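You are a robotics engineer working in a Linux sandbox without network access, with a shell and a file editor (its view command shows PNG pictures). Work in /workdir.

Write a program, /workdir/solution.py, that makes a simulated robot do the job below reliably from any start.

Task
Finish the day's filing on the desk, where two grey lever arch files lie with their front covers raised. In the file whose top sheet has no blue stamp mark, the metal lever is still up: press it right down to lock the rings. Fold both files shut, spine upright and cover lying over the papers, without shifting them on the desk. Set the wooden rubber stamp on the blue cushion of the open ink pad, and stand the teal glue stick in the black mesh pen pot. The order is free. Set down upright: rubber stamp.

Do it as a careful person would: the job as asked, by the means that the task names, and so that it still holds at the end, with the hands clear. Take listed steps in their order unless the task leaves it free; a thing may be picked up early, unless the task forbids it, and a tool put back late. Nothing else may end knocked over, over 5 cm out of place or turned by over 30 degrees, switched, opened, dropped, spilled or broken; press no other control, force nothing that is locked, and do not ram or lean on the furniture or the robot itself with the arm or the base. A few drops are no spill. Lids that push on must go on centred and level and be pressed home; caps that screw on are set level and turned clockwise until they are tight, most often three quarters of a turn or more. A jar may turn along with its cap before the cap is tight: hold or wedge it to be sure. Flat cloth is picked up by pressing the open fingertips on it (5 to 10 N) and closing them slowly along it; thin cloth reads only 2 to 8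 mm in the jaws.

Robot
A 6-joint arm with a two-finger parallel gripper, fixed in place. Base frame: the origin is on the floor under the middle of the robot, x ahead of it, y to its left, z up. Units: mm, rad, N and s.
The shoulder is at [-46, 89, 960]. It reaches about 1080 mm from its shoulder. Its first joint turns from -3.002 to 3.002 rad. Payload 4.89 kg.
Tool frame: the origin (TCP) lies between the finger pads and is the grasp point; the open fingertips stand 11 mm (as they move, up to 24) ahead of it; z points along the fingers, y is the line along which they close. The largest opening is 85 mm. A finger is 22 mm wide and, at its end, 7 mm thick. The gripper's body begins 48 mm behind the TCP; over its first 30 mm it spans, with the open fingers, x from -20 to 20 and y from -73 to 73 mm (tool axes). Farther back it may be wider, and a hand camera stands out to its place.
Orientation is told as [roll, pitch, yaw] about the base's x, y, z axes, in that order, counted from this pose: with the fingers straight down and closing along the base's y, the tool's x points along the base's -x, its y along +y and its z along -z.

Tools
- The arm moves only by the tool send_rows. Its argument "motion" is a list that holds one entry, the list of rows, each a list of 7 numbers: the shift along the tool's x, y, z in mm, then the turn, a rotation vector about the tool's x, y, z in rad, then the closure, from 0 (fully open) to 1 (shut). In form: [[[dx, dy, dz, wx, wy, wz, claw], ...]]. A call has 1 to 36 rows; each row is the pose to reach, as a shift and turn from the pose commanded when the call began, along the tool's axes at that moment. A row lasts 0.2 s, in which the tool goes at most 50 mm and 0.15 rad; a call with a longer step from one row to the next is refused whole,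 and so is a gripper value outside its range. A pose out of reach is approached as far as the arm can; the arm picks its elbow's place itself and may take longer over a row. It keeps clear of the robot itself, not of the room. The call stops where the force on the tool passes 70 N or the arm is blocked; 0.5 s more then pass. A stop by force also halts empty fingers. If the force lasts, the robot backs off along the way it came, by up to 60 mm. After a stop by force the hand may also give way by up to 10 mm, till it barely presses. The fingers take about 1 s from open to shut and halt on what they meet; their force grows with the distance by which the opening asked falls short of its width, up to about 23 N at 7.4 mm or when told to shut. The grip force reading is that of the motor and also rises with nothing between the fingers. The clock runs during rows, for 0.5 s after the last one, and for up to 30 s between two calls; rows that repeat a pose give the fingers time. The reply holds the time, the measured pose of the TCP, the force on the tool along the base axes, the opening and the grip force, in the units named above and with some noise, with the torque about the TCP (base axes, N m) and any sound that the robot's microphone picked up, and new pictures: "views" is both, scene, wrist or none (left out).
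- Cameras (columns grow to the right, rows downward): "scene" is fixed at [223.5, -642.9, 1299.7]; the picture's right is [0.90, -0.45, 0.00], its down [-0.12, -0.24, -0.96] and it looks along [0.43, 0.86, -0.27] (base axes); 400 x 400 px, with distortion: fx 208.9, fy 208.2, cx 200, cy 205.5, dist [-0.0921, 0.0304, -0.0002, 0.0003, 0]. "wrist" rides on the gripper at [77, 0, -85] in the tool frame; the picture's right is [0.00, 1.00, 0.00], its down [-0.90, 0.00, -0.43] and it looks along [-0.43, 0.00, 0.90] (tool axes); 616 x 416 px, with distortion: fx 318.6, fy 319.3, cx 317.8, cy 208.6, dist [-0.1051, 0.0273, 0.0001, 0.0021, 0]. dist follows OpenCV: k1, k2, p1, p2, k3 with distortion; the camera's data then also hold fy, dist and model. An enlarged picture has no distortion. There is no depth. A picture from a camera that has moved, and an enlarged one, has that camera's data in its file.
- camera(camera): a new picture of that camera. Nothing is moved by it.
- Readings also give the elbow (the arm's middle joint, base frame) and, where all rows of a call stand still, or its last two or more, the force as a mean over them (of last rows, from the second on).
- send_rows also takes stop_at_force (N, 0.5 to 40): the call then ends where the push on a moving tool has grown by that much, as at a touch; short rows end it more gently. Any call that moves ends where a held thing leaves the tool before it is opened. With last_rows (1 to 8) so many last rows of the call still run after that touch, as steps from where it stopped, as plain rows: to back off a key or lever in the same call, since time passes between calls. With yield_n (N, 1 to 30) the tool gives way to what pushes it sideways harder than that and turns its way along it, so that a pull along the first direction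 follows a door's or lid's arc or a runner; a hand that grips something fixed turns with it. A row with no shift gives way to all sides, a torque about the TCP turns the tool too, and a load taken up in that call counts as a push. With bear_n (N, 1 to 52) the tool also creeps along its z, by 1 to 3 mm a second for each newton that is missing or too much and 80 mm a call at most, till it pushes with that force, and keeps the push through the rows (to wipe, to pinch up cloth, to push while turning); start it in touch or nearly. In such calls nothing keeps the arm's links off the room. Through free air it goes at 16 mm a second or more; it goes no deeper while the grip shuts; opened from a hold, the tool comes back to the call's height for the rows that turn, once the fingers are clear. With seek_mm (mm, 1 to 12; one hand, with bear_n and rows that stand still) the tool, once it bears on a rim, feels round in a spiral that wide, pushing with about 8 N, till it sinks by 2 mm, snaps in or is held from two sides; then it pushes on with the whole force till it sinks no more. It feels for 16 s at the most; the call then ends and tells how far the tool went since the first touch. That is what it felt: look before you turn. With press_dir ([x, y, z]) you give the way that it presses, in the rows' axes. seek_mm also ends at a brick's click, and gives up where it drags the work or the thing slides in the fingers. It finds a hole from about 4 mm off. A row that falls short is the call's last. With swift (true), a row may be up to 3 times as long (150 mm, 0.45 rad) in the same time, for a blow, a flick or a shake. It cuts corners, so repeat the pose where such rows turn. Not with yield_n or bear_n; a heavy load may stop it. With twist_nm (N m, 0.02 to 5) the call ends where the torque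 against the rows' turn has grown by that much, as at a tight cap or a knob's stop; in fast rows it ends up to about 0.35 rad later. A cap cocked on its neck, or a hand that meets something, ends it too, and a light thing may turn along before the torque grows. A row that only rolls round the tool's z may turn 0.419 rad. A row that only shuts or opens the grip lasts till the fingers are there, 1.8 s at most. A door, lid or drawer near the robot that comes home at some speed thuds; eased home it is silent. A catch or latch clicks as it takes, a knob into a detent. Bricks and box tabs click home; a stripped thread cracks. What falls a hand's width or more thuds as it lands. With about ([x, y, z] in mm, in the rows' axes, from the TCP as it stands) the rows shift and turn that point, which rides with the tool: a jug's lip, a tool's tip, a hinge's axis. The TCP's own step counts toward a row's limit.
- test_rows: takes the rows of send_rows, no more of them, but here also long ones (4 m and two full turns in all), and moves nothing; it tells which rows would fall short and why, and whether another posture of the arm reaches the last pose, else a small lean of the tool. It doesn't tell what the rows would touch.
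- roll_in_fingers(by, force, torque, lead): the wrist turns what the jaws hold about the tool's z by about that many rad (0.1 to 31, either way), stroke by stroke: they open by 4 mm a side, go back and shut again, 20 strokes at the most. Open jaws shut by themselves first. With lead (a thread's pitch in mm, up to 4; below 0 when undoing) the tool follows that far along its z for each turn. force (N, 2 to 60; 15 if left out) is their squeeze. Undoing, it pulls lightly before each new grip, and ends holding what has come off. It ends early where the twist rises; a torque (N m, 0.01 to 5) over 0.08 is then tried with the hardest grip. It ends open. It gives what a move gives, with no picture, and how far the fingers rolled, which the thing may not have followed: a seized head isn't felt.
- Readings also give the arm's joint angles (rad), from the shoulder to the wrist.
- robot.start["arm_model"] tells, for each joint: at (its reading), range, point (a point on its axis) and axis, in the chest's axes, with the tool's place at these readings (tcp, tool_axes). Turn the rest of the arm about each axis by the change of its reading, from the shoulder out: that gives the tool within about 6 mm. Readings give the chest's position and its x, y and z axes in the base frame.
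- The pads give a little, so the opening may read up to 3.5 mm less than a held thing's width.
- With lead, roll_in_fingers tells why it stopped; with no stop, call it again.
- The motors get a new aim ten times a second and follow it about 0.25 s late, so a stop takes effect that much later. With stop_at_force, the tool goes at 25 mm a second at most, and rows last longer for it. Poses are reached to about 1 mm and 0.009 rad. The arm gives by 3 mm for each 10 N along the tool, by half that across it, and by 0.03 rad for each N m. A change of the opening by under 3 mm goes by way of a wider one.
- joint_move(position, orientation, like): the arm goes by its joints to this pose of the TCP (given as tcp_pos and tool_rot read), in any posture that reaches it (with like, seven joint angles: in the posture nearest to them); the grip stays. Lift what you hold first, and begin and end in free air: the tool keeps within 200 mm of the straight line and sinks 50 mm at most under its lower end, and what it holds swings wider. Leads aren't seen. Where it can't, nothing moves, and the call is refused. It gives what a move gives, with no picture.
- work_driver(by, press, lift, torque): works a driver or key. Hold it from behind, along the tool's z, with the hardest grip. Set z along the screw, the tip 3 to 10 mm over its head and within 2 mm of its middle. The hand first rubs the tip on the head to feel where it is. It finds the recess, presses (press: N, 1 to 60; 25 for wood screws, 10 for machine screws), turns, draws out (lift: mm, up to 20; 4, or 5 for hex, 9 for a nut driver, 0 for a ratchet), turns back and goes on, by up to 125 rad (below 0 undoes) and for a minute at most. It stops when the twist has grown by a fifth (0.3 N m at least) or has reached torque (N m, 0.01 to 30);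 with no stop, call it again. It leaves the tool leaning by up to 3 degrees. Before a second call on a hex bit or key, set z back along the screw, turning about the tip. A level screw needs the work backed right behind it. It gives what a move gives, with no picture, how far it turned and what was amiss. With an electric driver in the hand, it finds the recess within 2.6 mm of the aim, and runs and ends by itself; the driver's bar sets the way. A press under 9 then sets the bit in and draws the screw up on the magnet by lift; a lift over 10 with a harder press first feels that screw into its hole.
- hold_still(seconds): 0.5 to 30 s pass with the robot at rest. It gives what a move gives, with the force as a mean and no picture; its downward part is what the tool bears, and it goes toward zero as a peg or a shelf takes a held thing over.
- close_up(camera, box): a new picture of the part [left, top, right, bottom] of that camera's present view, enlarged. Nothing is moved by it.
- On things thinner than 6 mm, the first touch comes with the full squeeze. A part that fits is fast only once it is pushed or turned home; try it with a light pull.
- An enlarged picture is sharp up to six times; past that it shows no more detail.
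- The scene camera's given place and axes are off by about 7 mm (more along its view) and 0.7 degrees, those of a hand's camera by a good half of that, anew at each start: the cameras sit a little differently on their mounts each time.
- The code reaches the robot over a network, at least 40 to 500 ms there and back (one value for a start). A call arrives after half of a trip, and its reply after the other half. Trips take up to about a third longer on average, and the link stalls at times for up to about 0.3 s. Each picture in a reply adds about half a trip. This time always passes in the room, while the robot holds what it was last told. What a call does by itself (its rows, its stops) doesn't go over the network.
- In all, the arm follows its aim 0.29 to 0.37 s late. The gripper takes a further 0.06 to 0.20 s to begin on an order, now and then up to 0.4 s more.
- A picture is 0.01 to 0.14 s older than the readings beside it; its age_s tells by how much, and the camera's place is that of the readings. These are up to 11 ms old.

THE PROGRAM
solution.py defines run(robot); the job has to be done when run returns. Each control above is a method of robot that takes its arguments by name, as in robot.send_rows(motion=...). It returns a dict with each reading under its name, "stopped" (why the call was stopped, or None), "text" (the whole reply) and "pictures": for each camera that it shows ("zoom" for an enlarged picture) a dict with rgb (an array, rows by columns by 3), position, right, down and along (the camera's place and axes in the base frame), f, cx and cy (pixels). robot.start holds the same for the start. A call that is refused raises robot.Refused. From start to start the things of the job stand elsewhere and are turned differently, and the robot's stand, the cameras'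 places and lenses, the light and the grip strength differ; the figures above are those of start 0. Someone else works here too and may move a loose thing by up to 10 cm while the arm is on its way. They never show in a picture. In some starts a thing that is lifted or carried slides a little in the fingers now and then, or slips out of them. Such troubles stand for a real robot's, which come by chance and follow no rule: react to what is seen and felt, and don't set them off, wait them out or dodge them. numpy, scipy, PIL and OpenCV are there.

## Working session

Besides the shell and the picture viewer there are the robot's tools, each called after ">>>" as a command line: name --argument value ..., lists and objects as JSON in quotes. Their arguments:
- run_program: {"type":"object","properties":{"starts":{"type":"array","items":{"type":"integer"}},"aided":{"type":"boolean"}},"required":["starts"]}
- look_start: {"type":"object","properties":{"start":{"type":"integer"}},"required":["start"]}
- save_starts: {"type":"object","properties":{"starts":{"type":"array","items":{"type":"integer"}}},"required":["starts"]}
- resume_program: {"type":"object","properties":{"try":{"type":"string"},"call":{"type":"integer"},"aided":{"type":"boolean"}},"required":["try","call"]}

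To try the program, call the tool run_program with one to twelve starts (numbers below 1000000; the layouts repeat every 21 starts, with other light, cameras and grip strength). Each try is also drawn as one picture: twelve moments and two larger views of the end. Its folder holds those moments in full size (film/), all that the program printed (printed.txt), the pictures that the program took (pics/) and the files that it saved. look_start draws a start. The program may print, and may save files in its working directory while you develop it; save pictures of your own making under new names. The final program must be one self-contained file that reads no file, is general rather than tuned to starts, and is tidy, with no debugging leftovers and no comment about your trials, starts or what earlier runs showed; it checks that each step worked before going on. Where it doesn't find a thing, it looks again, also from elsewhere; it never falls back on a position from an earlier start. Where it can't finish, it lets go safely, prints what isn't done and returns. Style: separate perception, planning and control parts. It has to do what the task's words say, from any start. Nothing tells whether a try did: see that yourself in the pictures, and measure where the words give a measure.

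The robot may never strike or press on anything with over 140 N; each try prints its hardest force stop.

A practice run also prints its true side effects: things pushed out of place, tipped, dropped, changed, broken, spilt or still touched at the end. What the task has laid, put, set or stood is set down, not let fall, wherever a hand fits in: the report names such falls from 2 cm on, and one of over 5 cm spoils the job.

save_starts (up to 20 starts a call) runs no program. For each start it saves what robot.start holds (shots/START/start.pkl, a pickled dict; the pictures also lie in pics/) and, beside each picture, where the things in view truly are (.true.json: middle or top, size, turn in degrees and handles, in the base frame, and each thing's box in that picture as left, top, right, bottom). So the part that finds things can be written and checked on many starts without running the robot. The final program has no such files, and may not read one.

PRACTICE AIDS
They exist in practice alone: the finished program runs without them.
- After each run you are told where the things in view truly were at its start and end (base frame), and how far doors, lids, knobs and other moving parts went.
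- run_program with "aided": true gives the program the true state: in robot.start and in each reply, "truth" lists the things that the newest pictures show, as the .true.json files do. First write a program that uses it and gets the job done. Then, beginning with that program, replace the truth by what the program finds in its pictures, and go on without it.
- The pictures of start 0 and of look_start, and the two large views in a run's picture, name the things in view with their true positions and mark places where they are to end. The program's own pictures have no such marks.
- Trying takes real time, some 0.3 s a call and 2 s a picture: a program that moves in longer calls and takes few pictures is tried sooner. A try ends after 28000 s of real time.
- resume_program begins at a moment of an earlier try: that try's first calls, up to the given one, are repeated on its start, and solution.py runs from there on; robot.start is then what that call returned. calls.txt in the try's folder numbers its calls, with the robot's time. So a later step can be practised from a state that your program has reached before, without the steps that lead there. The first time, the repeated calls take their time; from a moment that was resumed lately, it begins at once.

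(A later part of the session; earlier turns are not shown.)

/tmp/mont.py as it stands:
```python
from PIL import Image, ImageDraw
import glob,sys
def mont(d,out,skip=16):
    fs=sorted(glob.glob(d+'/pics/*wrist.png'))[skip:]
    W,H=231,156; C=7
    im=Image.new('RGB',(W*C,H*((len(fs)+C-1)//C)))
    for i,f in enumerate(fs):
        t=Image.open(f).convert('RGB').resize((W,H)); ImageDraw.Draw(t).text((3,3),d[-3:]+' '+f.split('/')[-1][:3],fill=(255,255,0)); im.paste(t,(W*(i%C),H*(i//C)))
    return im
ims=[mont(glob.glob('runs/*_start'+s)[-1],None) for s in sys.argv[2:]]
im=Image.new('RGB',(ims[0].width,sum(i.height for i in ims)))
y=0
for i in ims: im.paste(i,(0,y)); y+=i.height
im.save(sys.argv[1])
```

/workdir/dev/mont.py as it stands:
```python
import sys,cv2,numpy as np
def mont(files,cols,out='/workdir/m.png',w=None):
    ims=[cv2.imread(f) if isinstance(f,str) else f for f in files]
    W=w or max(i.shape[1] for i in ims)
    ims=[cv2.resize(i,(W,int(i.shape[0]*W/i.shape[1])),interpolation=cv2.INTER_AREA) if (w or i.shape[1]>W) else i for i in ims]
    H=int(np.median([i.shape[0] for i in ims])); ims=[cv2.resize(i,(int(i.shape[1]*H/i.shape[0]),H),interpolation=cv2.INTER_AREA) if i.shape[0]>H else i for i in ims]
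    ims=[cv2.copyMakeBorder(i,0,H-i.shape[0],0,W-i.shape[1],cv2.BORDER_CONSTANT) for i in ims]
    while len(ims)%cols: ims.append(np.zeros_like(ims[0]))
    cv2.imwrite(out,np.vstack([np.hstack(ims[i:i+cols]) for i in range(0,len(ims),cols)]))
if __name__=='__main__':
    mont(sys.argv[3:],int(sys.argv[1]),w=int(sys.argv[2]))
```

```bash
cd /workdir; sed -n 318,625p dev/src/20_perception.py
```

```text
# ======================================================================================
# Perception: the small things
# ======================================================================================

def lathe(*profile):
    """Points of a turned shape, from (radius, height) pairs."""
    return np.array([radius * heading(angle) + height * UP for radius, height in profile
                     for angle in np.arange(16) * np.pi / 8])


def hoop(inner, outer, low, high):
    """The convex pieces of a ring."""
    rounds = lathe((inner, low), (inner, high), (outer, low), (outer, high)).reshape(4, 16, 3)
    return [rounds[:, [index - 1, index]].reshape(-1, 3) for index in range(16)]


def lying(axis, angle, points):
    """The pose of a shape that is tipped over about an axis and rests on the ground."""
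    axes = turn(angle * np.array(axis, float))
    return pose(-(points @ axes[2]).min() * UP, axes)


@dataclass(eq=False)
class Kind:
    """How a thing looks: convex pieces by colour (the telling colour last), a point amid that
    colour, and the turns that tip it over."""
    name: str
    pieces: dict
    mark: tuple
    round: bool
    tumbles: tuple = ()
    width: float = 0.0              # of the part that is gripped,
    hold: float = 0.0               # the height of that part,
    depth: float = 0.0              # and how far past it the fingertips reach
    lower_holds: tuple = ()         # other heights at which it is as wide

    @property
    def colour(self):
        return list(self.pieces)[-1]

    @property
    def points(self):
        return np.vstack([piece for pieces in self.pieces.values() for piece in pieces])

    @property
    def middle(self):
        return (self.points.min(axis=0) + self.points.max(axis=0)) / 2

    @property
    def rests(self):
        return [np.eye(4)] + [lying(axis, angle, self.points) for axis, angle in self.tumbles]

    def travel(self, first, second):
        """How far the mark moves from one pose to another."""
        return np.linalg.norm(placed(second, self.mark) - placed(first, self.mark))


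STAMP = Kind("rubber stamp",
             {"ruddy": [corners((-29, -13.5, 5), (29, 13.5, 17)), lathe((7.2, 17), (7.2, 36)),
                        lathe((7.2, 36), (12.3, 50), (15, 58), (15, 64), (12, 71), (5, 76.5))]},
             mark=(0, 0, 61), round=False, width=30.0, hold=61.0, depth=13.0,
             tumbles=(((1, 0, 0), 1.59), ((0, 1, 0), 1.93)))
GLUE = Kind("glue stick",
            {"pale": [lathe((12.2, 0), (12.2, 61))], "teal": [lathe((12, 61), (12, 97))]},
            mark=(0, 0, 80), round=True, width=24.5, hold=88.0, depth=8.0,
            lower_holds=(55.0, 15.0), tumbles=(((1, 0, 0), np.pi / 2), ((1, 0, 0), np.pi)))
PAD = Kind("ink pad", {"blue": [corners((-51, -32, CUSHION_TOP), (51, 32, CUSHION_TOP))]},
           mark=(0, 0, CUSHION_TOP), round=False)
POT = Kind("pen pot", {"dark": [lathe((39, 0), (39, 8)), *hoop(37, 40, 91, POT_HEIGHT)]},
           mark=(0, 0, 4), round=True)
HOMES = {STAMP: PAD, GLUE: POT}


def overlap(kind, frame, view):
    """Pixel counts: those that agree with a thing's silhouette less those that do not,
    and of its telling colour those that should show, and all."""
    hulls = {colour: [cv2.convexHull(view.project(placed(frame, piece)).astype(np.float32))[:, 0]
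                      for piece in pieces] for colour, pieces in kind.pieces.items()}
    outline = np.vstack([hull for group in hulls.values() for hull in group])
    whole = max(map(cv2.contourArea, hulls[kind.colour]))
    low = np.clip(outline.min(axis=0) - 2, 0, view.clear.shape[::-1]).astype(int)
    high = np.clip(outline.max(axis=0) + 3, 0, view.clear.shape[::-1]).astype(int)
    if np.any(high <= low):
        return np.zeros(3)
    crop = np.s_[low[1]:high[1], low[0]:high[0]]
    clear, agreed = view.clear[crop], 0.0
    for colour, group in hulls.items():
        fine = np.zeros(np.multiply(clear.shape, 3), np.uint8)
        for hull in group:
            cv2.fillConvexPoly(fine, np.round((3 * (hull - low) + 1) * 16).astype(np.int32),
                               255, shift=4)
        mask = cv2.resize(fine, clear.shape[::-1], interpolation=cv2.INTER_AREA) / 255.0
        agreed = agreed + mask * (2 * view.colours[colour][crop] - 1 - agreed)
    return np.array([np.sum(agreed * clear), np.sum(mask * clear), whole])


@dataclass
class Sighting:
    frame: np.ndarray
    area: float                     # pixels that speak for it less those that speak against it
    quality: float                  # the same as a share of what should show, at most 1
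    shown: float                    # the share of it that is in view


def fit_shape(kind, views, frame_of, steps):
    """Vary the numbers that `frame_of` makes a pose of till the silhouette fits best.

    What the views say nothing about stays near zero.
    """
    def counts(values):
        return sum(overlap(kind, frame_of(values * steps), view) for view in views)

    values = np.zeros(len(steps))
    size = max(counts(values)[1], 1.0)
    for scale in (1.0, -0.4):
        simplex = np.vstack([values, values + scale * np.eye(len(steps))])
        values = minimize(lambda trial: 0.003 * trial @ trial - counts(trial)[0] / size, values,
                          method="Nelder-Mead",
                          options={"initial_simplex": simplex, "xatol": 0.04, "fatol": 0.002}).x
    area, seen, whole = counts(values)
    return Sighting(frame_of(values * steps), area, area / max(seen, 100.0), seen / max(whole, 1.0))


def refit(kind, views, frame):
    """Fit a thing by sliding and turning it on what it rests on."""
    pivot = pose(placed(frame, kind.mark))
    turns = not (kind.round and frame[2, 2] > 0.9)

    def frame_of(values):
        return pivot @ level_pose(*values[:2], 0, values[-1] * turns) @ inverse(pivot) @ frame

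    return fit_shape(kind, views, frame_of, np.array([4.0, 4.0, 0.15][:2 + turns]))


def fit_freely(kind, views, frame):
    """Fit a thing that may lean or lie on something; this takes views from two sides."""
    pivot = pose(kind.middle)

    def frame_of(values):
        shift, spin = values[:3], np.append(values[3:], 0.0)[:3]
        return shifted(frame @ pivot @ pose([0, 0, 0], turn(spin)) @ inverse(pivot), shift)

    return fit_shape(kind, views, frame_of, np.repeat([5.0, 0.2], [3, 3 - kind.round]))


def search(kind, views, places):
    """The best sighting of a thing, in any of its ways to rest, on any of the places."""
    probes = [(colour, 0.7 * piece[::3] + 0.3 * piece.mean(axis=0), piece.var(axis=0).sum())
              for colour, pieces in kind.pieces.items() for piece in pieces]
    sightings = []
    for rest in kind.rests:
        mark = placed(rest, kind.mark)
        votes = sum(view.evidence(kind.colour, places + mark[2] * UP) for view in views)
        likely = places[np.argsort(-votes)[:500], None]
        count = 24 if rest[2, 2] < 0.9 else 1 if kind.round else 12
        options = []
        for yaw in np.arange(count) * np.pi / 12:
            frame = level_pose(0, 0, 0, yaw) @ shifted(rest, mark * [-1, -1, 0])
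            scores = sum(size * view.evidence(colour, likely + placed(frame, points)).mean(axis=1)
                         for view in views for colour, points, size in probes)
            options.append((scores.max(), shifted(frame, likely[scores.argmax(), 0])))
        sightings.append(refit(kind, views, max(options, key=lambda option: option[0])[1]))
    best = max(sightings, key=lambda one: one.area * (1.0 if one.frame[2, 2] > 0.9 else 0.9))
    if not kind.tumbles or best.quality < SURE:
        return best
    free = fit_freely(kind, views, best.frame)
    shift = placed(free.frame, kind.middle) - placed(best.frame, kind.middle)
    telling = shift[2] > 5.5 or free.area > 1.12 * best.area
    return free if telling and np.linalg.norm(shift) < 25.0 else best


def with_lid_ahead(views, pad):
    """The pad's frame, turned so that its y points to the dark lid."""
    lid = grid((-40, 50), (40, 95), 5.0) + 5.0 * UP
    return max((pad, pad @ level_pose(0, 0, 0, np.pi)), key=lambda frame: sum(
        view.evidence("dark", placed(frame, lid)).mean() for view in views))


def fit_in_hand(kind, view, grip):
    """Fit a held thing, which can slide along the pads and swivel between them."""
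    pivot = pose([0, 0, tip_length(kind.width) - kind.depth])

    def frame_of(values):
        x, y, z, swivel, spin = values
        slid = pivot @ pose([x, y, z], turn([0, swivel, 0])) @ inverse(pivot)
        return view.tool @ slid @ grip @ level_pose(0, 0, 0, spin)

    return fit_shape(kind, [view], frame_of, np.array([2.0, 0.7, 3.0, 0.06, 0.08]))


class Load:
    """A held thing and its pose in the tool frame."""

    def __init__(self, kind, grip):
        """`grip` is the pose before the pads have drawn the thing to their middle."""
        axes = axes_from(grip[:3, 2] * [1, 0, 1], grip[:3, 0])
        self.kind, self.seen = kind, None
        self.grip = pose_with(kind.hold * UP, placed(grip, kind.hold * UP) * [1, 0, 1], axes)

    def update(self, view):
        """Follow slides by how the thing's picture differs from the first one in this grip."""
        sighting = fit_in_hand(self.kind, view, self.grip if self.seen is None else self.seen)
        if sighting.quality < SURE:
            return
        seen = inverse(view.tool) @ sighting.frame
        if self.seen is None:
            self.seen = seen
        elif self.kind.travel(self.seen, seen) > 7.0 or seen[:3, 2] @ self.seen[:3, 2] < 0.9975:
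            self.grip, self.seen = seen @ inverse(self.seen) @ self.grip, seen


# ======================================================================================
# Perception: what is known of the scene
# ======================================================================================

PAD_CASE = ((-56.0, -37.0, 0.0), (56.0, 37.0, 17.0))
PAD_LID = ((-56.0, 37.0, 0.0), (56.0, 110.0, 12.0))
SURE = 0.25                         # the least quality of a sighting that is believed
FARTHEST = 1200.0                   # from the robot's middle; nothing farther off can be handled


@dataclass
class Scene:
    desk: Desk
    files: list                     # from right to left
    things: dict = field(default_factory=dict)      # poses by kind
    doubted: list = field(default_factory=list)     # kinds that may have moved since
    misjudged: list = field(default_factory=list)   # kinds, once for each doubt that proved wrong
    lost: list = field(default_factory=list)        # kinds that no search has found

    def places(self, kind):
        """Points on which a thing of this kind could rest, some 5 mm apart."""
        points = placed(self.desk.frame, grid(self.desk.low, self.desk.high, 5.0).reshape(-1, 3))
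        points = points[np.linalg.norm(points[:, :2], axis=1) < FARTHEST]
        for low, high in self.desk.trays:
            local = placed(inverse(self.desk.frame), points)[:, :2]
            points = points[np.any((local < low) | (local > high), axis=1)]
        for file in self.files:
            x, y, _ = placed(inverse(file.frame), points).T
            points = points[(np.abs(x) > FILE_HALF) | (y < -BOARD) | (y > file.overhang())]
        if kind in HOMES and PAD in self.things:
            local = placed(inverse(self.things[PAD]), points + UP)
            points[np.all((local > PAD_CASE[0]) & (local < PAD_CASE[1]), axis=1), 2] += CUSHION_TOP
        if kind is GLUE and POT in self.things:
            inside = np.linalg.norm(points - self.things[POT][:3, 3], axis=1) < POT_RADIUS
            points[inside, 2] += POT_FLOOR
        return points

    def cleared(self, kind, views):
        """The views without the things that may hide the pad or pot, or be mistaken for it."""
        hulls = [placed(self.things[other], 1.08 * piece) for other in HOMES
                 if other in self.things and kind not in HOMES
                 for pieces in other.pieces.values() for piece in pieces]
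        if kind is POT and PAD in self.things:
            hulls += [placed(self.things[PAD], corners(*part)) for part in (PAD_CASE, PAD_LID)]
        return [view.without(hulls) for view in views]

    def find(self, kind, views, near=None):
        """Search the desk, or the part of it near a point; tells whether the thing was found."""
        places = self.places(kind)
        if near is not None:
            places = places[np.linalg.norm((places - near)[:, :2], axis=1) < 170.0]
        sighting = search(kind, self.cleared(kind, views), places)
        if sighting.quality < SURE or sighting.shown * len(views) < 0.5:
            return False
        if kind in self.things and kind.travel(self.things[kind], sighting.frame) < 5.0:
            self.misjudged.append(kind)
        self.things[kind] = with_lid_ahead(views, sighting.frame) if kind is PAD else sighting.frame
        return True

    def confirm(self, kind, view):
        """Whether a thing still is where it was; None if the view does not show that place."""
        views = self.cleared(kind, [view])
        _, seen, whole = overlap(kind, self.things[kind], views[0])
        if seen < max(0.25 * whole, 150.0):
            return None
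        sighting = refit(kind, views, self.things[kind])
        travel, wrong = kind.travel(self.things[kind], sighting.frame), self.misjudged.count(kind)
        if sighting.quality < SURE - 0.4 * wrong or travel > 12.0 + 6.0 * wrong:
            return False
        if sighting.shown > 0.5 and sighting.quality > SURE and travel < 12.0:
            self.things[kind] = sighting.frame
        return True

    def doubt(self, kind):
        if kind not in self.doubted:
            self.doubted.append(kind)

    def is_home(self, kind):
        """Whether the stamp stands on the cushion, or the glue stick in the pot."""
        frame = inverse(self.things[HOMES[kind]]) @ self.things[kind]
        if kind is GLUE:
            return np.linalg.norm(placed(frame, kind.mark)[:2]) < POT_RADIUS - 3.0
        x, y, z = frame[:3, 3]
        return frame[2, 2] > 0.9 and abs(x) < 18.0 and abs(y) < 13.0 and z > CUSHION_TOP / 2
```

```bash
cd /workdir; n=$(grep -n "^class GraspPlanner" dev/src/30_planning.py | cut -d: -f1); sed -n "$((n-45)),\$p" dev/src/30_planning.py; cat dev/dbg.py; cat dev/inject.py; cat dev/build.sh; ls dev
```

```text
def grips(kind):
    """Ways to hold a thing across its axis: a cost, and the thing's pose in the tool frame."""
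    options = []
    for tilt, spin, side in itertools.product((0.0, 0.2, 0.35, 0.5, 0.65, 0.79, 0.92, np.pi / 2),
                                              np.arange(24) * np.pi / 12, (1, -1)):
        z = np.sin(tilt) * heading(spin) - np.cos(tilt) * UP
        axes = axes_from(z, -side * (np.cos(tilt) * heading(spin) + np.sin(tilt) * UP))
        depths = (kind.depth, 6.5, 3.5) if tilt > 0.7 else (kind.depth,)
        holds = (kind.hold, *kind.lower_holds) if tilt > 0.7 else (kind.hold,)
        for depth, hold in itertools.product(depths, holds):
            tool = pose_with([0, 0, tip_length(kind.width) - depth], hold * UP, axes)
            options.append((0.08 * (kind.depth - depth) + 0.01 * (kind.hold - hold), inverse(tool)))
    return options


@dataclass
class Goal:
    """A pose for a thing, and from how far above it the thing is lowered."""
    cost: float
    frame: np.ndarray
    hover: float = HOVER


def home_goals(kinematics, scene, kind):
    """Goals for the stamp along the cushion, or for the glue stick near the pot's middle."""
    home = scene.things[HOMES[kind]]
    if kind is STAMP:
        return [Goal(3 * abs(askew), home @ level_pose(0, 0, CUSHION_TOP, flip + askew))
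                for flip in (0, np.pi) for askew in (0, np.pi / 12, -np.pi / 12)]
    outward = heading(bearing(home[:3, 3] - kinematics.base))
    return [Goal(0.01 * offset, shifted(home, offset * outward) @ level_pose(0, 0, POT_FLOOR, yaw),
                 POT_HEIGHT + 12.0)
            for offset in (0.0, 7.0) for yaw in np.arange(24) * np.pi / 12]


def roominess(kinematics, scene, kind, places):
    """A score for places on the desk: clear of other things and of the edge, and in easy reach."""
    solids = scene_solids(scene, but=[kind])[1:]
    free = np.min([solid.distance(places + 10.0 * UP) for solid in solids], axis=0)
    from_edge = placed(inverse(scene.desk.frame), places)[:, 0] - scene.desk.low[0]
    reach = np.linalg.norm((places - kinematics.base)[:, :2], axis=1)
    return (np.minimum(free, 90.0) + np.minimum(free, 15.0) + np.minimum(from_edge, 90.0)
            - ((reach - 620.0) / 30.0) ** 2 - 2.5 * np.maximum(reach - 870.0, 0.0))


class GraspPlanner:
    """Chooses how to hold a thing so that the hand fits where it is and where it goes.

    Its plans are two tool poses each: one above, and one at the thing's place.
    """

    def __init__(self, kinematics, scene, kind, spare=SPARES[0]):
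        self.kinematics, self.scene, self.kind = kinematics, scene, kind
        solids = scene_solids(scene, but=[kind])
        self.picking = [Space(kinematics, solids, kind.width + more) for more in (spare, 0.0)]
        self.placing = [Space(kinematics, solids, kind.width + RELEASE)]
        self.grips, self.efforts = grips(kind), {}

    def pick_plans(self):
        return self.first_served(
            lambda goals: self.pickings(self.scene.things[self.kind], goals), True)

    def place_plans(self, roll, grip, home):
        return self.first_served(lambda goals: self.placings(roll, grip, goals), home)

    def first_served(self, planner, home):
        """The plans for the most wanted goals that `planner` can serve."""
        return [plan for _, plan in next(filter(None, map(planner, self.goals(home))), [])]

    def goals(self, home):
        """Groups of goals: at home, upright on free desk, lying there ready to be stood up."""
        kind, places = self.kind, self.scene.places(PAD)[::7]
        if home and HOMES[kind] in self.scene.things:
            yield home_goals(self.kinematics, self.scene, kind)
        scores = roominess(self.kinematics, self.scene, kind, places)
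        for _ in range(3):
            spot = places[scores.argmax()]
            scores[np.linalg.norm(places - spot, axis=1) < 60.0] = -np.inf
            frames = [level_pose(*spot, yaw) for yaw in np.arange(24) * np.pi / 12]
            upright = [Goal(0.0, frame) for frame in frames]
            yield upright
            flat = [frame @ shifted(rest, placed(rest, kind.mark) * [-0.7, -0.7, 0])
                    for rest in kind.rests[1:] for frame in frames]
            yield [Goal(cost, frame) for frame in flat
                   for cost, _ in self.pickings(frame, upright[::2])[:1]]

    def pickings(self, frame, goals):
        """(cost, plan) pairs that pick the thing up so that it can reach one of the goals."""
        options = []
        for cost, grip in self.grips:
            if not self.hangs_well(frame[2, :3] @ grip[:3, :3].T):
                continue
            tool = frame @ inverse(grip)
            plan = [shifted(tool, LIFT * UP), tool]
            effort, roll = self.effort(plan, self.picking)
            if effort < np.inf:
                options += [(cost + effort + more, plan)
                            for more, _ in self.placings(roll, grip, goals)[:1]]
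        return cheapest(options)

    def placings(self, roll, grip, goals):
        """(cost, plan) pairs that set the thing down, for a hand that starts with this roll."""
        release, options = inverse(grip), []
        for goal in goals:
            tool = goal.frame @ release
            if self.hangs_well(tool[2, :3]):
                plan = [shifted(tool, goal.hover * UP), tool]
                effort, last_roll = self.effort(plan, self.placing)
                options.append((goal.cost + effort + 0.25 * abs(last_roll - roll), plan))
        return cheapest(options)

    @staticmethod
    def hangs_well(up):
        """Whether a hand with this upward direction points down enough and closes level."""
        return up[2] < -0.5 and abs(up[1]) < 0.1

    def effort(self, plan, spaces):
        """How awkward a plan is (inf if it cannot be done), and the wrist's roll in it."""
        key = np.round(np.array(plan)[:, :3] * [100, 100, 100, 1] + 0.01).astype(int).tobytes()
        if key not in self.efforts:
            self.efforts[key] = self.judge(plan, spaces)
        return self.efforts[key]

    def judge(self, plan, spaces):
        tool, room = plan[-1], min(space.clearance(plan) for space in spaces)
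        if room < 1.0:
            return np.inf, 0.0
        roll = self.kinematics.joints(tool)[6]
        tilt = np.arccos(min(-tool[2, 2], 1.0))
        flat_view = max(0.0, np.arccos(min(-tool[2, :3] @ CAMERA_AXES[:, 2], 1.0)) - 0.7)
        return (self.kinematics.strain(plan) + tilt + 2.0 * flat_view + 0.05 * abs(roll)
                + 0.06 * max(0.0, 15.0 - room)), roll


def drag_plans(kinematics, scene, kind):
    """Paths of the shut fingers that draw a thing toward more room.

    They go down behind it and rake it along, or, where they do not fit there, on top of it.
    """
    spot = np.append(placed(scene.things[kind], kind.hold * UP)[:2], DESK_HEIGHT)
    top = placed(scene.things[kind], kind.hold * UP)[2] + kind.width / 2 - DESK_HEIGHT
    whole, around = (Space(kinematics, scene_solids(scene, but), 0.0) for but in ([], [kind]))
    body = thing_spheres(kind, scene.things[kind])

    def promise(way):
        room = [min((solid.distance(body[:, :3] + far * way) - body[:, 3]).min()
                    for solid in around.solids[1:]) for far in (15, 35)]
        return (roominess(kinematics, scene, kind, spot + np.outer((15, 35, 60), way)).sum()
                + 5.0 * np.minimum(room, 0.0).sum())

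    ways = sorted(map(heading, np.arange(12) * np.pi / 6), key=promise, reverse=True)
    outward = heading(bearing(spot - kinematics.base))
    strokes = [(-30.0, 4.0, 50.0, whole), (-45.0, 4.0, 50.0, whole),
               (0.0, top - 5.0, 18.0, around), (5.0, top - 5.0, 23.0, around)]
    for way, (first, height, last, space) in itertools.product(ways[:4], strokes):
        options = []
        for back, out, spin in itertools.product((0.0, 0.2, 0.5), (0.0, 0.3, 0.6, 1.0),
                                                 np.arange(4) * np.pi / 2):
            axes = axes_from(out * outward - back * way - UP, turn(spin * UP) @ way)
            tip = fingertip_toward(axes, -UP)
            start, end = (pose_with(tip, spot + far * way + height * UP, axes)
                          for far in (first, last))
            options.append((back + out + 0.3 * abs(np.sin(spin)),
                            [shifted(start, LIFT * UP), start, end]))
        for plan in ranked(kinematics, options):
            stroke = in_steps(plan[1], plan[2:], 15.0)
            if space.clearance(plan[:2]) > 1.0 and around.clearance(stroke) > 1.0:
                yield plan


# ---- development tracing
import re, functools, pickle, time as _time
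np.set_printoptions(precision=2, suppress=True, linewidth=200)
_S=dict(calls=0,t=0,pic=0,truth={},log=[],depth=0)
def _p(*a): print(f"[{_S['calls']} {_S['t']:.0f}s]"+' '*_S['depth'],*a)
class _Robot:
    def __init__(s,r): s._r=r; s.start=r.start; s.Refused=r.Refused
    def __getattr__(s,n):
        f=getattr(s._r,n)
        def g(**k):
            _S['calls']+=1
            try: r=f(**k)
            except s.Refused as e: _p('REFUSED',n,e); raise
            _S['t']=r.get('t',_S['t'])
            for t in r.get('truth',[]): _S['truth'][t['name']+('_top' if 'top' in t else '')]=t
            for w in ('voucher','bill'):
                t=_S['truth'].get(w+' file spine')
                if t:
                    o=_S.setdefault(w,[np.array(t['pivot']),np.array(t['pivot']),np.array(t['axis'])])
                    if np.linalg.norm(t['pivot']-o[1])>0.9: o[1]=np.array(t['pivot']); d=o[1]-o[0]; _p(' FILE',w,n,round(d@o[2],1),round(d@np.cross(UP,o[2]),1),'spine',t.get('now'))
            if r.get('stopped'): _p(' stop:',r['stopped'][:60],np.round(r['tcp_pos'],1),r['force'])
            for l in r.get('text','').split('\n'):
                if l.startswith('heard'): _p(' ',l)
            if n=='test_rows' and 'fall short' in r['text']: _p(' test:',r['text'][-150:])
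            if n=='camera': _S['last']=r['pictures']['wrist']
            return r
        return g
def _name(a):
    return a.name if isinstance(a,Kind) else f'file{np.round(a.frame[:2,3],1)}' if isinstance(a,File) else ''
def _trace(cls,*names):
    for n in names:
        def wrap(f,n=n):
            def g(self,*a,**k):
                _p(n,*map(_name,a)); _S['depth']+=1
                try: return f(self,*a,**k)
                except Trouble as e: _p('TROUBLE',n,e); raise
                finally: _S['depth']-=1
            return g
        setattr(cls,n,wrap(getattr(cls,n)))
_trace(FileWork,'lock_lever','fold','lower_cover','draw_spine_up','press_cover'); _trace(Tidying,'put_away','pick_up','carry','set_down','draw_out'); _trace(Lookout,'survey','inspect')
def _fs(F): return f"{np.round(F[:3,3],1)} y{np.degrees(bearing(F[:3,0])):.0f} t{np.degrees(np.arccos(min(1,F[2,2]))):.0f}"
def _tr(kind):
    t=_S['truth'].get(kind.name+('_top' if kind is PAD else ''))
    return f"true {t.get('centre',t.get('top'))} y{t['yaw']} t{t.get('tilt')}" if t else ''
_ff=fit_files
def fit_files(views,files,others=(),calibrate=False):
    r=_ff(views,files,others,calibrate)
    if calibrate or max(r[1],default=0)>0.3: _p(' fit',len(views),*[f"{np.round(f.frame[:3,3],1)} {np.degrees([bearing(f.frame[:3,0]),f.spine,f.cover]).round(1)}" for f in r[0]],r[1],*((views[0].optics.mount[:3,3],) if calibrate else ()))
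    return r
_cf=Scene.confirm
def _confirm(self,kind,view):
    old=self.things[kind]; r=_cf(self,kind,view)
    if r is not None:
        a,seen,whole=overlap(kind,self.things[kind],self.cleared(kind,[view])[0])
        _p(f" {kind.name[:4]} {r} q{a/max(seen,1):.2f} s{seen/max(whole,1):.1f} d{gap(old,self.things[kind])[0]:.1f}",_fs(self.things[kind]),_tr(kind))
    return r
Scene.confirm=_confirm
_se=search
def search(kind,views,places):
    r=_se(kind,views,places); _p(f" search {kind.name} q{r.quality:.2f} s{r.shown:.1f}",_fs(r.frame),_tr(kind)); return r
_fh=fit_in_hand
def fit_in_hand(kind,view,grip):
    r=_fh(kind,view,grip); g=inverse(view.tool)@r.frame
    _p(f" in hand q{r.quality:.2f} s{r.shown:.1f} hold{placed(g,kind.hold*UP)} turn{np.degrees(turn_between(grip,g))} centre{placed(r.frame,[0,0,39 if kind is STAMP else 48.5])}",_fs(r.frame),_tr(kind)); return r
_pi=Lookout.picture
def _picture(self):
    v=_pi(self)
    _S['log'].append(dict(call=_S['calls'],pic={**_S['last'],'rgb':cv2.imencode('.jpg',_S['last']['rgb'],[cv2.IMWRITE_JPEG_QUALITY,98,cv2.IMWRITE_JPEG_SAMPLING_FACTOR,cv2.IMWRITE_JPEG_SAMPLING_FACTOR_444])[1]},tool=self.arm.tool.copy(),opening=self.arm.opening,truth=dict(_S['truth']),things={k.name:f for k,f in (self.scene.things if self.scene else {}).items()},held=self.held and self.held.name,grip=self.load and self.load.grip,mount=self.optics.mount,wood=self.optics.wood))
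    return v
Lookout.picture=_picture
_pc=FileWork.press_cover
def _press(self,*a): h=_pc(self,*a); _p(' height',round(h,1)); return h
FileWork.press_cover=_press
_lu=Load.update
def _upd(self,v):
    g=self.grip; _lu(self,v); _p(' grip','SLID' if g is not self.grip else 'kept','centre',placed(v.tool@self.grip,[0,0,39 if self.kind is STAMP else 48.5]),_fs(v.tool@self.grip))
Load.update=_upd
_re=Arm.rest
def _rest(self,*a): f=_re(self,*a); _p(' rest',f); return f
Arm.rest=_rest
_so=Arm.set_opening
def _setop(self,o):
    _so(self,o)
    if o==0 and self.opening>3: _p(' opening',self.opening,'tilt',np.degrees(np.arccos(min(1,-self.tool[2,2]))).round())
Arm.set_opening=_setop
_run=run
def run(robot):
    out=print; lines=[]
    globals()['print']=lambda *a: lines.append(' '.join(map(str,a)))
    try: _run(_Robot(robot))
    finally:
        globals()['print']=out
        open('trace.txt','w').write('\n'.join(lines)+'\n'); pickle.dump(_S['log'],open('log.pkl','wb'))
        for l in lines:
            if (re.search('TROUBLE (put_away|fold|lock_lever|survey)',l) and 'injected' not in l) or 'Not done' in l or 'REFUSED' in l or 'draw_out' in l: out(l[:110])


# ---- development fault injection
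_MODE=dict(move=False,drop=True,home=False)
_rng=np.random.default_rng(); _done=set()
def _once(k):
    if k in _done: return False
    _done.add(k); return True
def _mislead(scene,kind):
    for _ in range(50):
        d=_rng.uniform(30,100)*heading(_rng.uniform(0,6.28)); F=shifted(scene.things[kind],d)
        P=placed(F,kind.points); sol=scene_solids(scene,but=[kind])[1:]
        if min(s.distance(P).min() for s in sol)>10 and placed(inverse(scene.desk.frame),P)[:,0].min()>scene.desk.low[0]:
            scene.things[kind]=F; _p('INJECT move',kind.name,d); return
_pu=Tidying.pick_up
def _pick(self,kind,*a):
    if _MODE['move'] and _once(('m',kind)): _mislead(self.lookout.scene,kind)
    return _pu(self,kind,*a)
Tidying.pick_up=_pick
_ca=Tidying.carry
def _carry(self,kind,home=True):
    sc,arm=self.lookout.scene,self.arm
    if _MODE['drop'] and (_once(('d',kind)) or _once(('d2',kind))):
        sp=self.lookout.space(); to=sc.things[HOMES[kind]][:3,3]-arm.aim[:3,3]; to[2]=0
        for _ in range(50):
            g=shifted(arm.aim,to*_rng.uniform(0,.9)+_rng.uniform(0,90)*UP); g=pose(g[:3,3],g[:3,:3]@turn([0,_rng.uniform(-.5,.5),0]))
            if sp.clearance([g])>10: break
        arm.travel(sp,[[g]],25.0); _p('INJECT drop',kind.name,(g@self.lookout.load.grip)[:3,3])
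        arm.asked_opening=kind.width+20
        with contextlib.suppress(Trouble): arm.shift(10*UP)
        arm.set_opening(0.0); raise Slipped('injected')
    if _MODE['move'] and _once(('h',kind)): _mislead(sc,HOMES[kind])
    return _ca(self,kind,home)
Tidying.carry=_carry
_sd=Tidying.set_down
def _setdown(self,kind,above,tool):
    arm=self.arm
    if _MODE['home'] and _once(('f',kind)):
        arm.follow([shifted(above,-_rng.uniform(0,.6)*(above-tool)[:3,3])],5.0); _p('INJECT drop',kind.name,(arm.tool@self.lookout.load.grip)[:3,3])
        arm.asked_opening=kind.width+12
        with contextlib.suppress(Trouble): arm.shift(60*UP,10.0)
        arm.set_opening(0.0); raise Slipped('injected')
    return _sd(self,kind,above,tool)
Tidying.set_down=_setdown
#!/bin/bash
cd /workdir
python3 - "$@" <<'P'
import sys,glob
parts=[open(f).read().strip('\n') for f in sorted(glob.glob('dev/src/*.py'))]
s='\n\n\n'.join(parts)+'\n'
for f in sys.argv[1:]: s+=open(f).read()
open('solution.py','w').write(s); compile(s,'solution.py','exec')
P
build.sh
clean_v1.py
dbg.py
ed.py
inject.py
load.py
mont.py
peek.py
src
src_bak_a
t1.py
t10.py
t11.py
t12.py
t13.py
t14.py
t15.py
t16.py
t17.py
t18.py
t19.py
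t2.py
t20.py
t21.py
t22.py
t23.py
t24.py
t25.py
t3.py
t4.py
t5.py
t6.py
t7.py
t8.py
t9.py
tr.sh
x1.py
x10.py
x2.py
x3.py
x4.py
x5.py
x6.py
x7.py
x8.py
x9.py
xlib.py
```

View /workdir/runs/033_start106/pics/240_wrist.png

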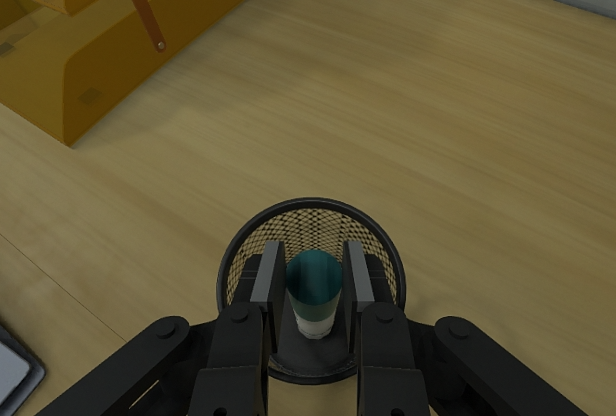

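```bash
cd /workdir; sed -n 1,118p dev/src/20_perception.py; cat runs/029_start106/pics/230_wrist.json; cat dev/load.py | head -40; cat dev/tr.sh
```

```text
# ======================================================================================
# Perception: pictures and colours
# ======================================================================================

def ramp(values, zero, one):
    return np.clip((values - zero) / (one - zero), 0.0, 1.0)


def tints(rgb):
    """Redness and blueness (log ratios to green) and brightness of every pixel."""
    smooth = cv2.GaussianBlur(rgb.astype(np.float32), (0, 0), 0.8) + 4.0
    return np.dstack([np.log(smooth[..., 0] / smooth[..., 1]),
                      np.log(smooth[..., 2] / smooth[..., 1]), smooth.mean(axis=2)])


def desk_tint(rgb):
    """The tint of the desk's yellow wood under the present light, or None if none is in view."""
    pixels = tints(rgb).reshape(-1, 3)
    grey = pixels[(np.abs(pixels[:, 0] - pixels[:, 1]) < 0.3) & (pixels[:, 2] > 30)]
    offset = np.abs(pixels - np.median(grey, axis=0) - [0.18, -0.45, 0.0])
    wood = pixels[(offset[:, 0] < 0.09) & (offset[:, 1] < 0.16)]
    return np.median(wood, axis=0) if len(wood) > 0.02 * len(pixels) else None


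@dataclass
class Optics:
    """What all pictures of the hand's camera share."""
    wood: np.ndarray = None
    mount: np.ndarray = field(default_factory=lambda: np.eye(4))


class View:
    """A picture of the hand's camera, its pixels sorted by colour (0 to 1 for each)."""

    def __init__(self, picture, optics, tool, opening):
        self.optics, self.tool = optics, tool
        axes = np.column_stack([picture[key] for key in ("right", "down", "along")])
        self.given = pose(picture["position"], axes)
        self.focal = np.array([picture["f"], picture.get("fy", picture["f"])])
        self.centre = np.array([picture["cx"], picture["cy"]])
        self.distortion = picture.get("dist", np.zeros(5))
        self.clear = np.ones(picture["rgb"].shape[:2], np.float32)
        self.hide_hand(opening)
        self.sort_colours(picture["rgb"])

    @property
    def camera(self):
        return self.given @ self.optics.mount

    def project(self, points, camera=None):
        camera = self.camera if camera is None else camera
        local = (points - camera[:3, 3]) @ camera[:3, :3]
        flat = local[..., :2] / np.maximum(local[..., 2:], 1.0)
        square = np.minimum((flat ** 2).sum(axis=-1, keepdims=True), 2.5)
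        k1, k2, p1, p2, _ = self.distortion
        skew = np.clip(flat, -2, 2) @ [[p2], [p1]]
        flat = flat * (1 + k1 * square + k2 * square ** 2 + 2 * skew) + square * [p2, p1]
        return np.clip(flat * self.focal + self.centre, -5000, 5000)

    def at(self, image, pixels):
        """Values of an image of this view at pixels; 0 outside."""
        return map_coordinates(image, [pixels[..., 1], pixels[..., 0]], order=1)

    def evidence(self, colour, points):
        """For points in space: 1 if the colour shows there, -1 if not, 0 if they are not seen."""
        return self.at((2 * self.colours[colour] - 1) * self.clear, self.project(points))

    def hide(self, points):
        """Leave out of account the convex hull of these points."""
        hull = cv2.convexHull(np.round(self.project(points)).astype(np.int32))
        cv2.fillConvexPoly(self.clear, hull, 0.0)

    def without(self, hulls):
        view = copy.copy(self)
        view.clear = self.clear.copy()
        for points in hulls:
            view.hide(points)
        return view

    def hide_hand(self, opening):
        inner, tip = opening / 2, tip_length(opening)
        pad = corners((-13, inner - 1.5, tip - 40), (13, inner + 9, tip + 1))
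        holder = corners((-10, inner, tip - 45), (10, inner + 17, tip - 5))
        link = corners((-20, inner - 6, -50), (20, inner / 2 + 54, tip - 46))
        for part, side in itertools.product((pad, holder, link), (-1, 1)):
            self.hide(placed(self.tool, part * [1, side, 1]))
        self.hide(placed(self.tool, corners((-20, -45, -62), (22, 45, -52))))

    def sort_colours(self, rgb):
        red, blue, light = np.moveaxis(tints(rgb) - self.optics.wood * [1, 1, 0], 2, 0)
        wood = ramp(np.abs(red), 0.09, 0.04) * ramp(np.abs(blue), 0.3, 0.15)
        lit = light[(wood > 0.5) & (self.clear > 0)]
        usual = np.median(lit) if len(lit) > 0.05 * light.size else self.optics.wood[2]
        light = light / usual
        grey = ramp(blue, 0.1, 0.3) * ramp(blue, 0.75, 0.6)
        ruddy = ramp(red + 0.35 * blue, 0.035, 0.09) * ramp(red, 0.02, 0.07) * ramp(blue, 0.45, 0.3)
        label = grey * binary_fill_holes(
            cv2.morphologyEx(ruddy, cv2.MORPH_CLOSE, np.ones((11, 11))) > 0.3)
        self.colours = {
            "wood": wood * ramp(light, 0.3, 0.45),
            "ruddy": np.maximum(ruddy, label),
            "teal": ramp(red + 0.4 * np.abs(blue), -0.06, -0.18) * ramp(blue, 0.8, 0.65),
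            "blue": ramp(blue, 0.6, 0.85) * ramp(red, -0.2, -0.35),
            "orange": ramp(blue, -0.4, -0.6),
            "ink": ramp(blue - red, 0.3, 1.3),
            "pale": grey * (0.4 + 0.25 * ramp(light, 0.5, 1.2)),    # shared with the files
            "dark": ramp(light - 0.4 * ramp(blue, 0.0, 0.4), 0.75, 0.35),
        }
        plain = rgb.astype(np.float32) / usual
        self.contrast = [plain[..., 2] - plain[..., 0], 0.6 * plain.mean(axis=2)]


# ======================================================================================
# Perception: the desk and the files
# ======================================================================================

CELL = 4.0

{"position": [622.1, -308.8, 960.3], "right": [-0.2551, -0.9669, 0.0018], "down": [-0.8598, 0.226, -0.4578], "along": [0.4423, -0.1183, -0.889], "f": 318.6, "cx": 317.8, "cy": 208.6, "fy": 319.3, "dist": [-0.1051, 0.0273, 0.0001, 0.0021, 0], "model": "radial", "age_s": 0.097}import pickle,numpy as np,cv2,sys,glob
sys.path.insert(0,'/workdir/dev')
from mont import mont
def load(s,run='014'):
    return pickle.load(open(f'/workdir/runs/{run}_start{s}/log.pkl','rb'))
def bgr(e): return np.ascontiguousarray(e['pic']['rgb'][:,:,::-1])
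def src(*names):
    g={}
    for n in names: exec(compile(open(f'/workdir/dev/src/{n}').read(),n,'exec'),sys.modules['__main__'].__dict__)
def draw(im,v,kind,F,c=(0,0,255),z=1,o=(0,0)):
    M=sys.modules['__main__']
    for g in kind.pieces.values():
        for p in g: cv2.polylines(im,[np.round(((cv2.convexHull(v.project(M.placed(F,p)).astype(np.float32))-o+.5)*z-.5)*16).astype(np.int32)],True,c,1,cv2.LINE_AA,4)
def view(e,mount=None):
    M=sys.modules['__main__']
    return M.View(e['pic'],M.Optics(e['wood'],e['mount'] if mount is None else mount),e['tool'],e['opening'])
def trueframe(e,kind):
    M=sys.modules['__main__']
    t=e['truth'].get(kind.name+('_top' if kind is M.PAD else ''))
    if not t: return None
    c=np.array(t.get('centre',t.get('top')),float); c[2]-={'rubber stamp':39,'glue stick':48.5,'ink pad':14,'pen pot':49}[kind.name]
    return M.level_pose(*c,np.radians(t['yaw']))
def runlog(r):
    L=pickle.load(open(glob.glob(f'/workdir/runs/{r}*/log.pkl')[0],'rb'))
    for e in L:
        if e['pic']['rgb'].ndim<3: e['pic']['rgb']=cv2.imdecode(e['pic']['rgb'],1)
    return L
#!/bin/bash
grep -E "INJECT|TROUBLE put_away|Not done|search|opening|draw_out|stop:|False|SLID|heard" /workdir/runs/$1*/trace.txt | awk '/INJECT/{f=1} f' | sed -E 's/stopped in row [0-9]+: the force on the tool changed by as much//; s/ +/ /g; s/ [0-9]+s\]/]/; s/rubber stamp/st/; s/glue stick/gl/; s/put_away //' | grep -v injected | cut -c1-130
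```

```bash
cd /workdir; dev/build.sh dev/dbg.py
```

```text
(no output)
```

>>> run_program --starts '[106]' --aided true

```text
start 106: the program ran to its end; ended at 397 s after 244 calls; force stops 0; side effects: none; picture: runs/034_start106/film.png
truly, at the start (base frame, mm): voucher file lever middle [446.0, -643.0, 814.0], turned to 68.0 degrees (shut 0.0, open 68.0); voucher file spine middle [502.0, -592.0, 751.0], turned to 0.0 degrees (shut 90.0, open 0.0); bill file spine middle [1011.0, -83.0, 751.0], turned to 0.0 degrees (shut 90.0, open 0.0); rubber stamp middle [543.0, -433.0, 789.0], turned 78.0 degrees; ink pad top [794.0, -453.0, 764.0], turned 110.0 degrees; glue stick middle [653.0, -317.0, 798.0], turned 161.0 degrees; pen pot middle [904.0, -621.0, 799.0], turned -87.0 degrees; voucher file cover middle [493.0, -596.0, 887.0], turned to 108.0 degrees (shut 101.0, open 0.0)
truly, at the end (base frame, mm): voucher file spine middle [477.0, -618.0, 787.0], turned to 91.0 degrees (shut 90.0, open 0.0); bill file spine middle [987.0, -111.0, 787.0], turned to 92.2 degrees (shut 90.0, open 0.0); rubber stamp middle [794.0, -454.0, 803.0], turned 111.0 degrees; ink pad top [794.0, -453.0, 764.0], turned 110.0 degrees; glue stick middle [900.0, -620.0, 802.0], turned 163.0 degrees; pen pot middle [904.0, -621.0, 799.0], turned -87.0 degrees; ink pad middle [760.0, -465.0, 758.0], turned 110.0 degrees
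truly, parts that move: voucher file lever turns from 0 (shut) to 68 (open) degrees: 68 at the start, -0 to 68 on the way, -0 at the end; voucher file spine turns from 90 (shut) to 0 (open) degrees: 0 at the start, 0 to 91 on the way, 91 at the end; bill file spine turns from 90 (shut) to 0 (open) degrees: 0 at the start, 0 to 92.7 on the way, 92.2 at the end; voucher file cover turns from 101 (shut) to 0 (open) degrees: 108 at the start, 102.1 to 108 on the way, 102.5 at the end; voucher file arches turns from 0 (shut) to 25 (open) degrees: 24 at the start, -0 to 24 on the way, -0 at the end; bill file cover turns from 101 (shut) to 0 (open) degrees: 108 at the start, 100.1 to 108 on the way, 100.5 at the end; bill file arches turns from 0 (shut) to 25 (open) degrees: -0 at the start, -0 to -0 on the way, -0 at the end; bill file lever turns from 0 (shut) to 68 (open) degrees: -0 at the start, -0 to -0 on the way, -0 at the end
[198 309s]  TROUBLE put_away the held thing left the tool; the commanded pose is now the measured one
```

```bash
cd /workdir; dev/build.sh; md5sum solution.py; d=$(ls -d runs/* | tail -1); echo $d; grep -n -A32 "pick_up glue" $d/trace.txt | cut -c1-220 | head -50
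```

```text
a05c4690743f8996c15cbfbeec5aa96a  solution.py
runs/034_start106
90:[183 278s]  pick_up glue stick  
91-[189 294s]    rubb True q0.94 s1.7 d0.7 [ 795.5 -453.8  764. ] y112 t0 true [794.0, -454.0, 803.0] y111.0 t0
92-[189 294s]    glue True q0.89 s1.0 d0.9 [ 654.4 -317.1  750. ] y0 t0 true [653.0, -317.0, 798.0] y161.0 t0
93-[189 294s]    ink  True q0.94 s0.6 d0.5 [ 794.  -452.6  750. ] y109 t0 true [794.0, -453.0, 764.0] y110.0 tNone
94-[189 294s]    pen  True q0.94 s1.3 d2.4 [ 902.9 -620.3  750. ] y0 t0 true [904.0, -621.0, 799.0] y-87.0 t0
95-[191 297s]    rubb True q0.93 s1.9 d1.1 [ 794.4 -453.5  764. ] y112 t0 true [794.0, -454.0, 803.0] y111.0 t0
96-[191 297s]    glue True q0.82 s1.0 d0.8 [ 653.6 -317.   750. ] y0 t0 true [653.0, -317.0, 798.0] y161.0 t0
97-[191 297s]    ink  True q0.95 s0.6 d0.7 [ 793.3 -452.7  750. ] y110 t0 true [794.0, -453.0, 764.0] y110.0 tNone
98-[191 297s]    pen  True q0.99 s1.0 d0.8 [ 902.3 -620.8  750. ] y0 t0 true [904.0, -621.0, 799.0] y-87.0 t0
99-[193 300s]    opening 24.5 tilt 53.0
100-[194 300s]    in hand q0.84 s0.9 hold[-0.6   0.37 16.11] turn[-0.43 -1.63 -0.06] centre[ 654.86 -317.53  797.89] [ 656.2 -318.   749.4] y-0 t2 true [653.0, -317.0, 799.0] y161.0 t0
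101-[194 300s]    grip kept centre [ 653.64 -316.81  798.5 ] [ 653.6 -316.9  750. ] y-0 t0
102-[194 300s]    rubb True q0.93 s1.9 d0.5 [ 794.  -453.1  764. ] y111 t0 true [794.0, -454.0, 803.0] y111.0 t0
103-[194 300s]    ink  True q0.95 s0.6 d0.3 [ 793.4 -452.5  750. ] y110 t0 true [794.0, -453.0, 764.0] y110.0 tNone
104-[194 300s]    pen  True q0.99 s1.0 d0.4 [ 902.5 -621.1  750. ] y0 t0 true [904.0, -621.0, 799.0] y-87.0 t0
105-[195 301s]  carry glue stick
106-[197 308s]     heard: thud
107-[198 309s]    stop: the held thing left the tool; the commanded pose is now the  [ 890.4 -617.5  961.9] [0.1, 0.4, 0.4]
108-[198 309s]   TROUBLE carry the held thing left the tool; the commanded pose is now the measured one
109-[198 309s]  TROUBLE put_away the held thing left the tool; the commanded pose is now the measured one
110-[200 312s] put_away glue stick
111-[200 312s]  inspect pen pot
112-[205 324s]    rubb True q0.92 s1.5 d2.7 [ 796.7 -453.6  764. ] y110 t0 true [794.0, -454.0, 803.0] y111.0 t0
113-[205 324s]    glue False q-1.96 s1.0 d0.0 [ 902.3 -620.8  864.3] y-0 t0 true [900.0, -620.0, 802.0] y163.0 t0
114-[205 324s]    ink  True q0.95 s0.6 d1.9 [ 795.2 -452.3  750. ] y110 t0 true [794.0, -453.0, 764.0] y110.0 tNone
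115-[205 324s]    pen  True q0.89 s1.4 d1.5 [ 904. -621.  750.] y0 t0 true [904.0, -621.0, 799.0] y-87.0 t0
116-[209 328s]    glue False q-1.95 s1.0 d0.0 [ 902.3 -620.8  864.3] y-0 t0 true [900.0, -620.0, 802.0] y163.0 t0
117-[209 328s]    pen  True q0.87 s1.4 d0.8 [ 904.7 -620.6  750. ] y0 t0 true [904.0, -621.0, 799.0] y-87.0 t0
118-[209 328s]    search glue stick q0.66 s1.0 [ 901.5 -620.9  754. ] y0 t0 true [900.0, -620.0, 802.0] y163.0 t0
119-[213 332s]    glue True q0.67 s1.0 d0.4 [ 901.9 -620.8  754. ] y0 t0 true [900.0, -620.0, 802.0] y163.0 t0
120-[213 332s]    pen  True q0.87 s1.1 d0.1 [ 904.8 -620.6  750. ] y0 t0 true [904.0, -621.0, 799.0] y-87.0 t0
121-[213 332s]  inspect glue stick
122-[217 334s]    glue True q0.68 s1.0 d0.3 [ 901.6 -620.7  754. ] y0 t0 true [900.0, -620.0, 802.0] y163.0 t0
```

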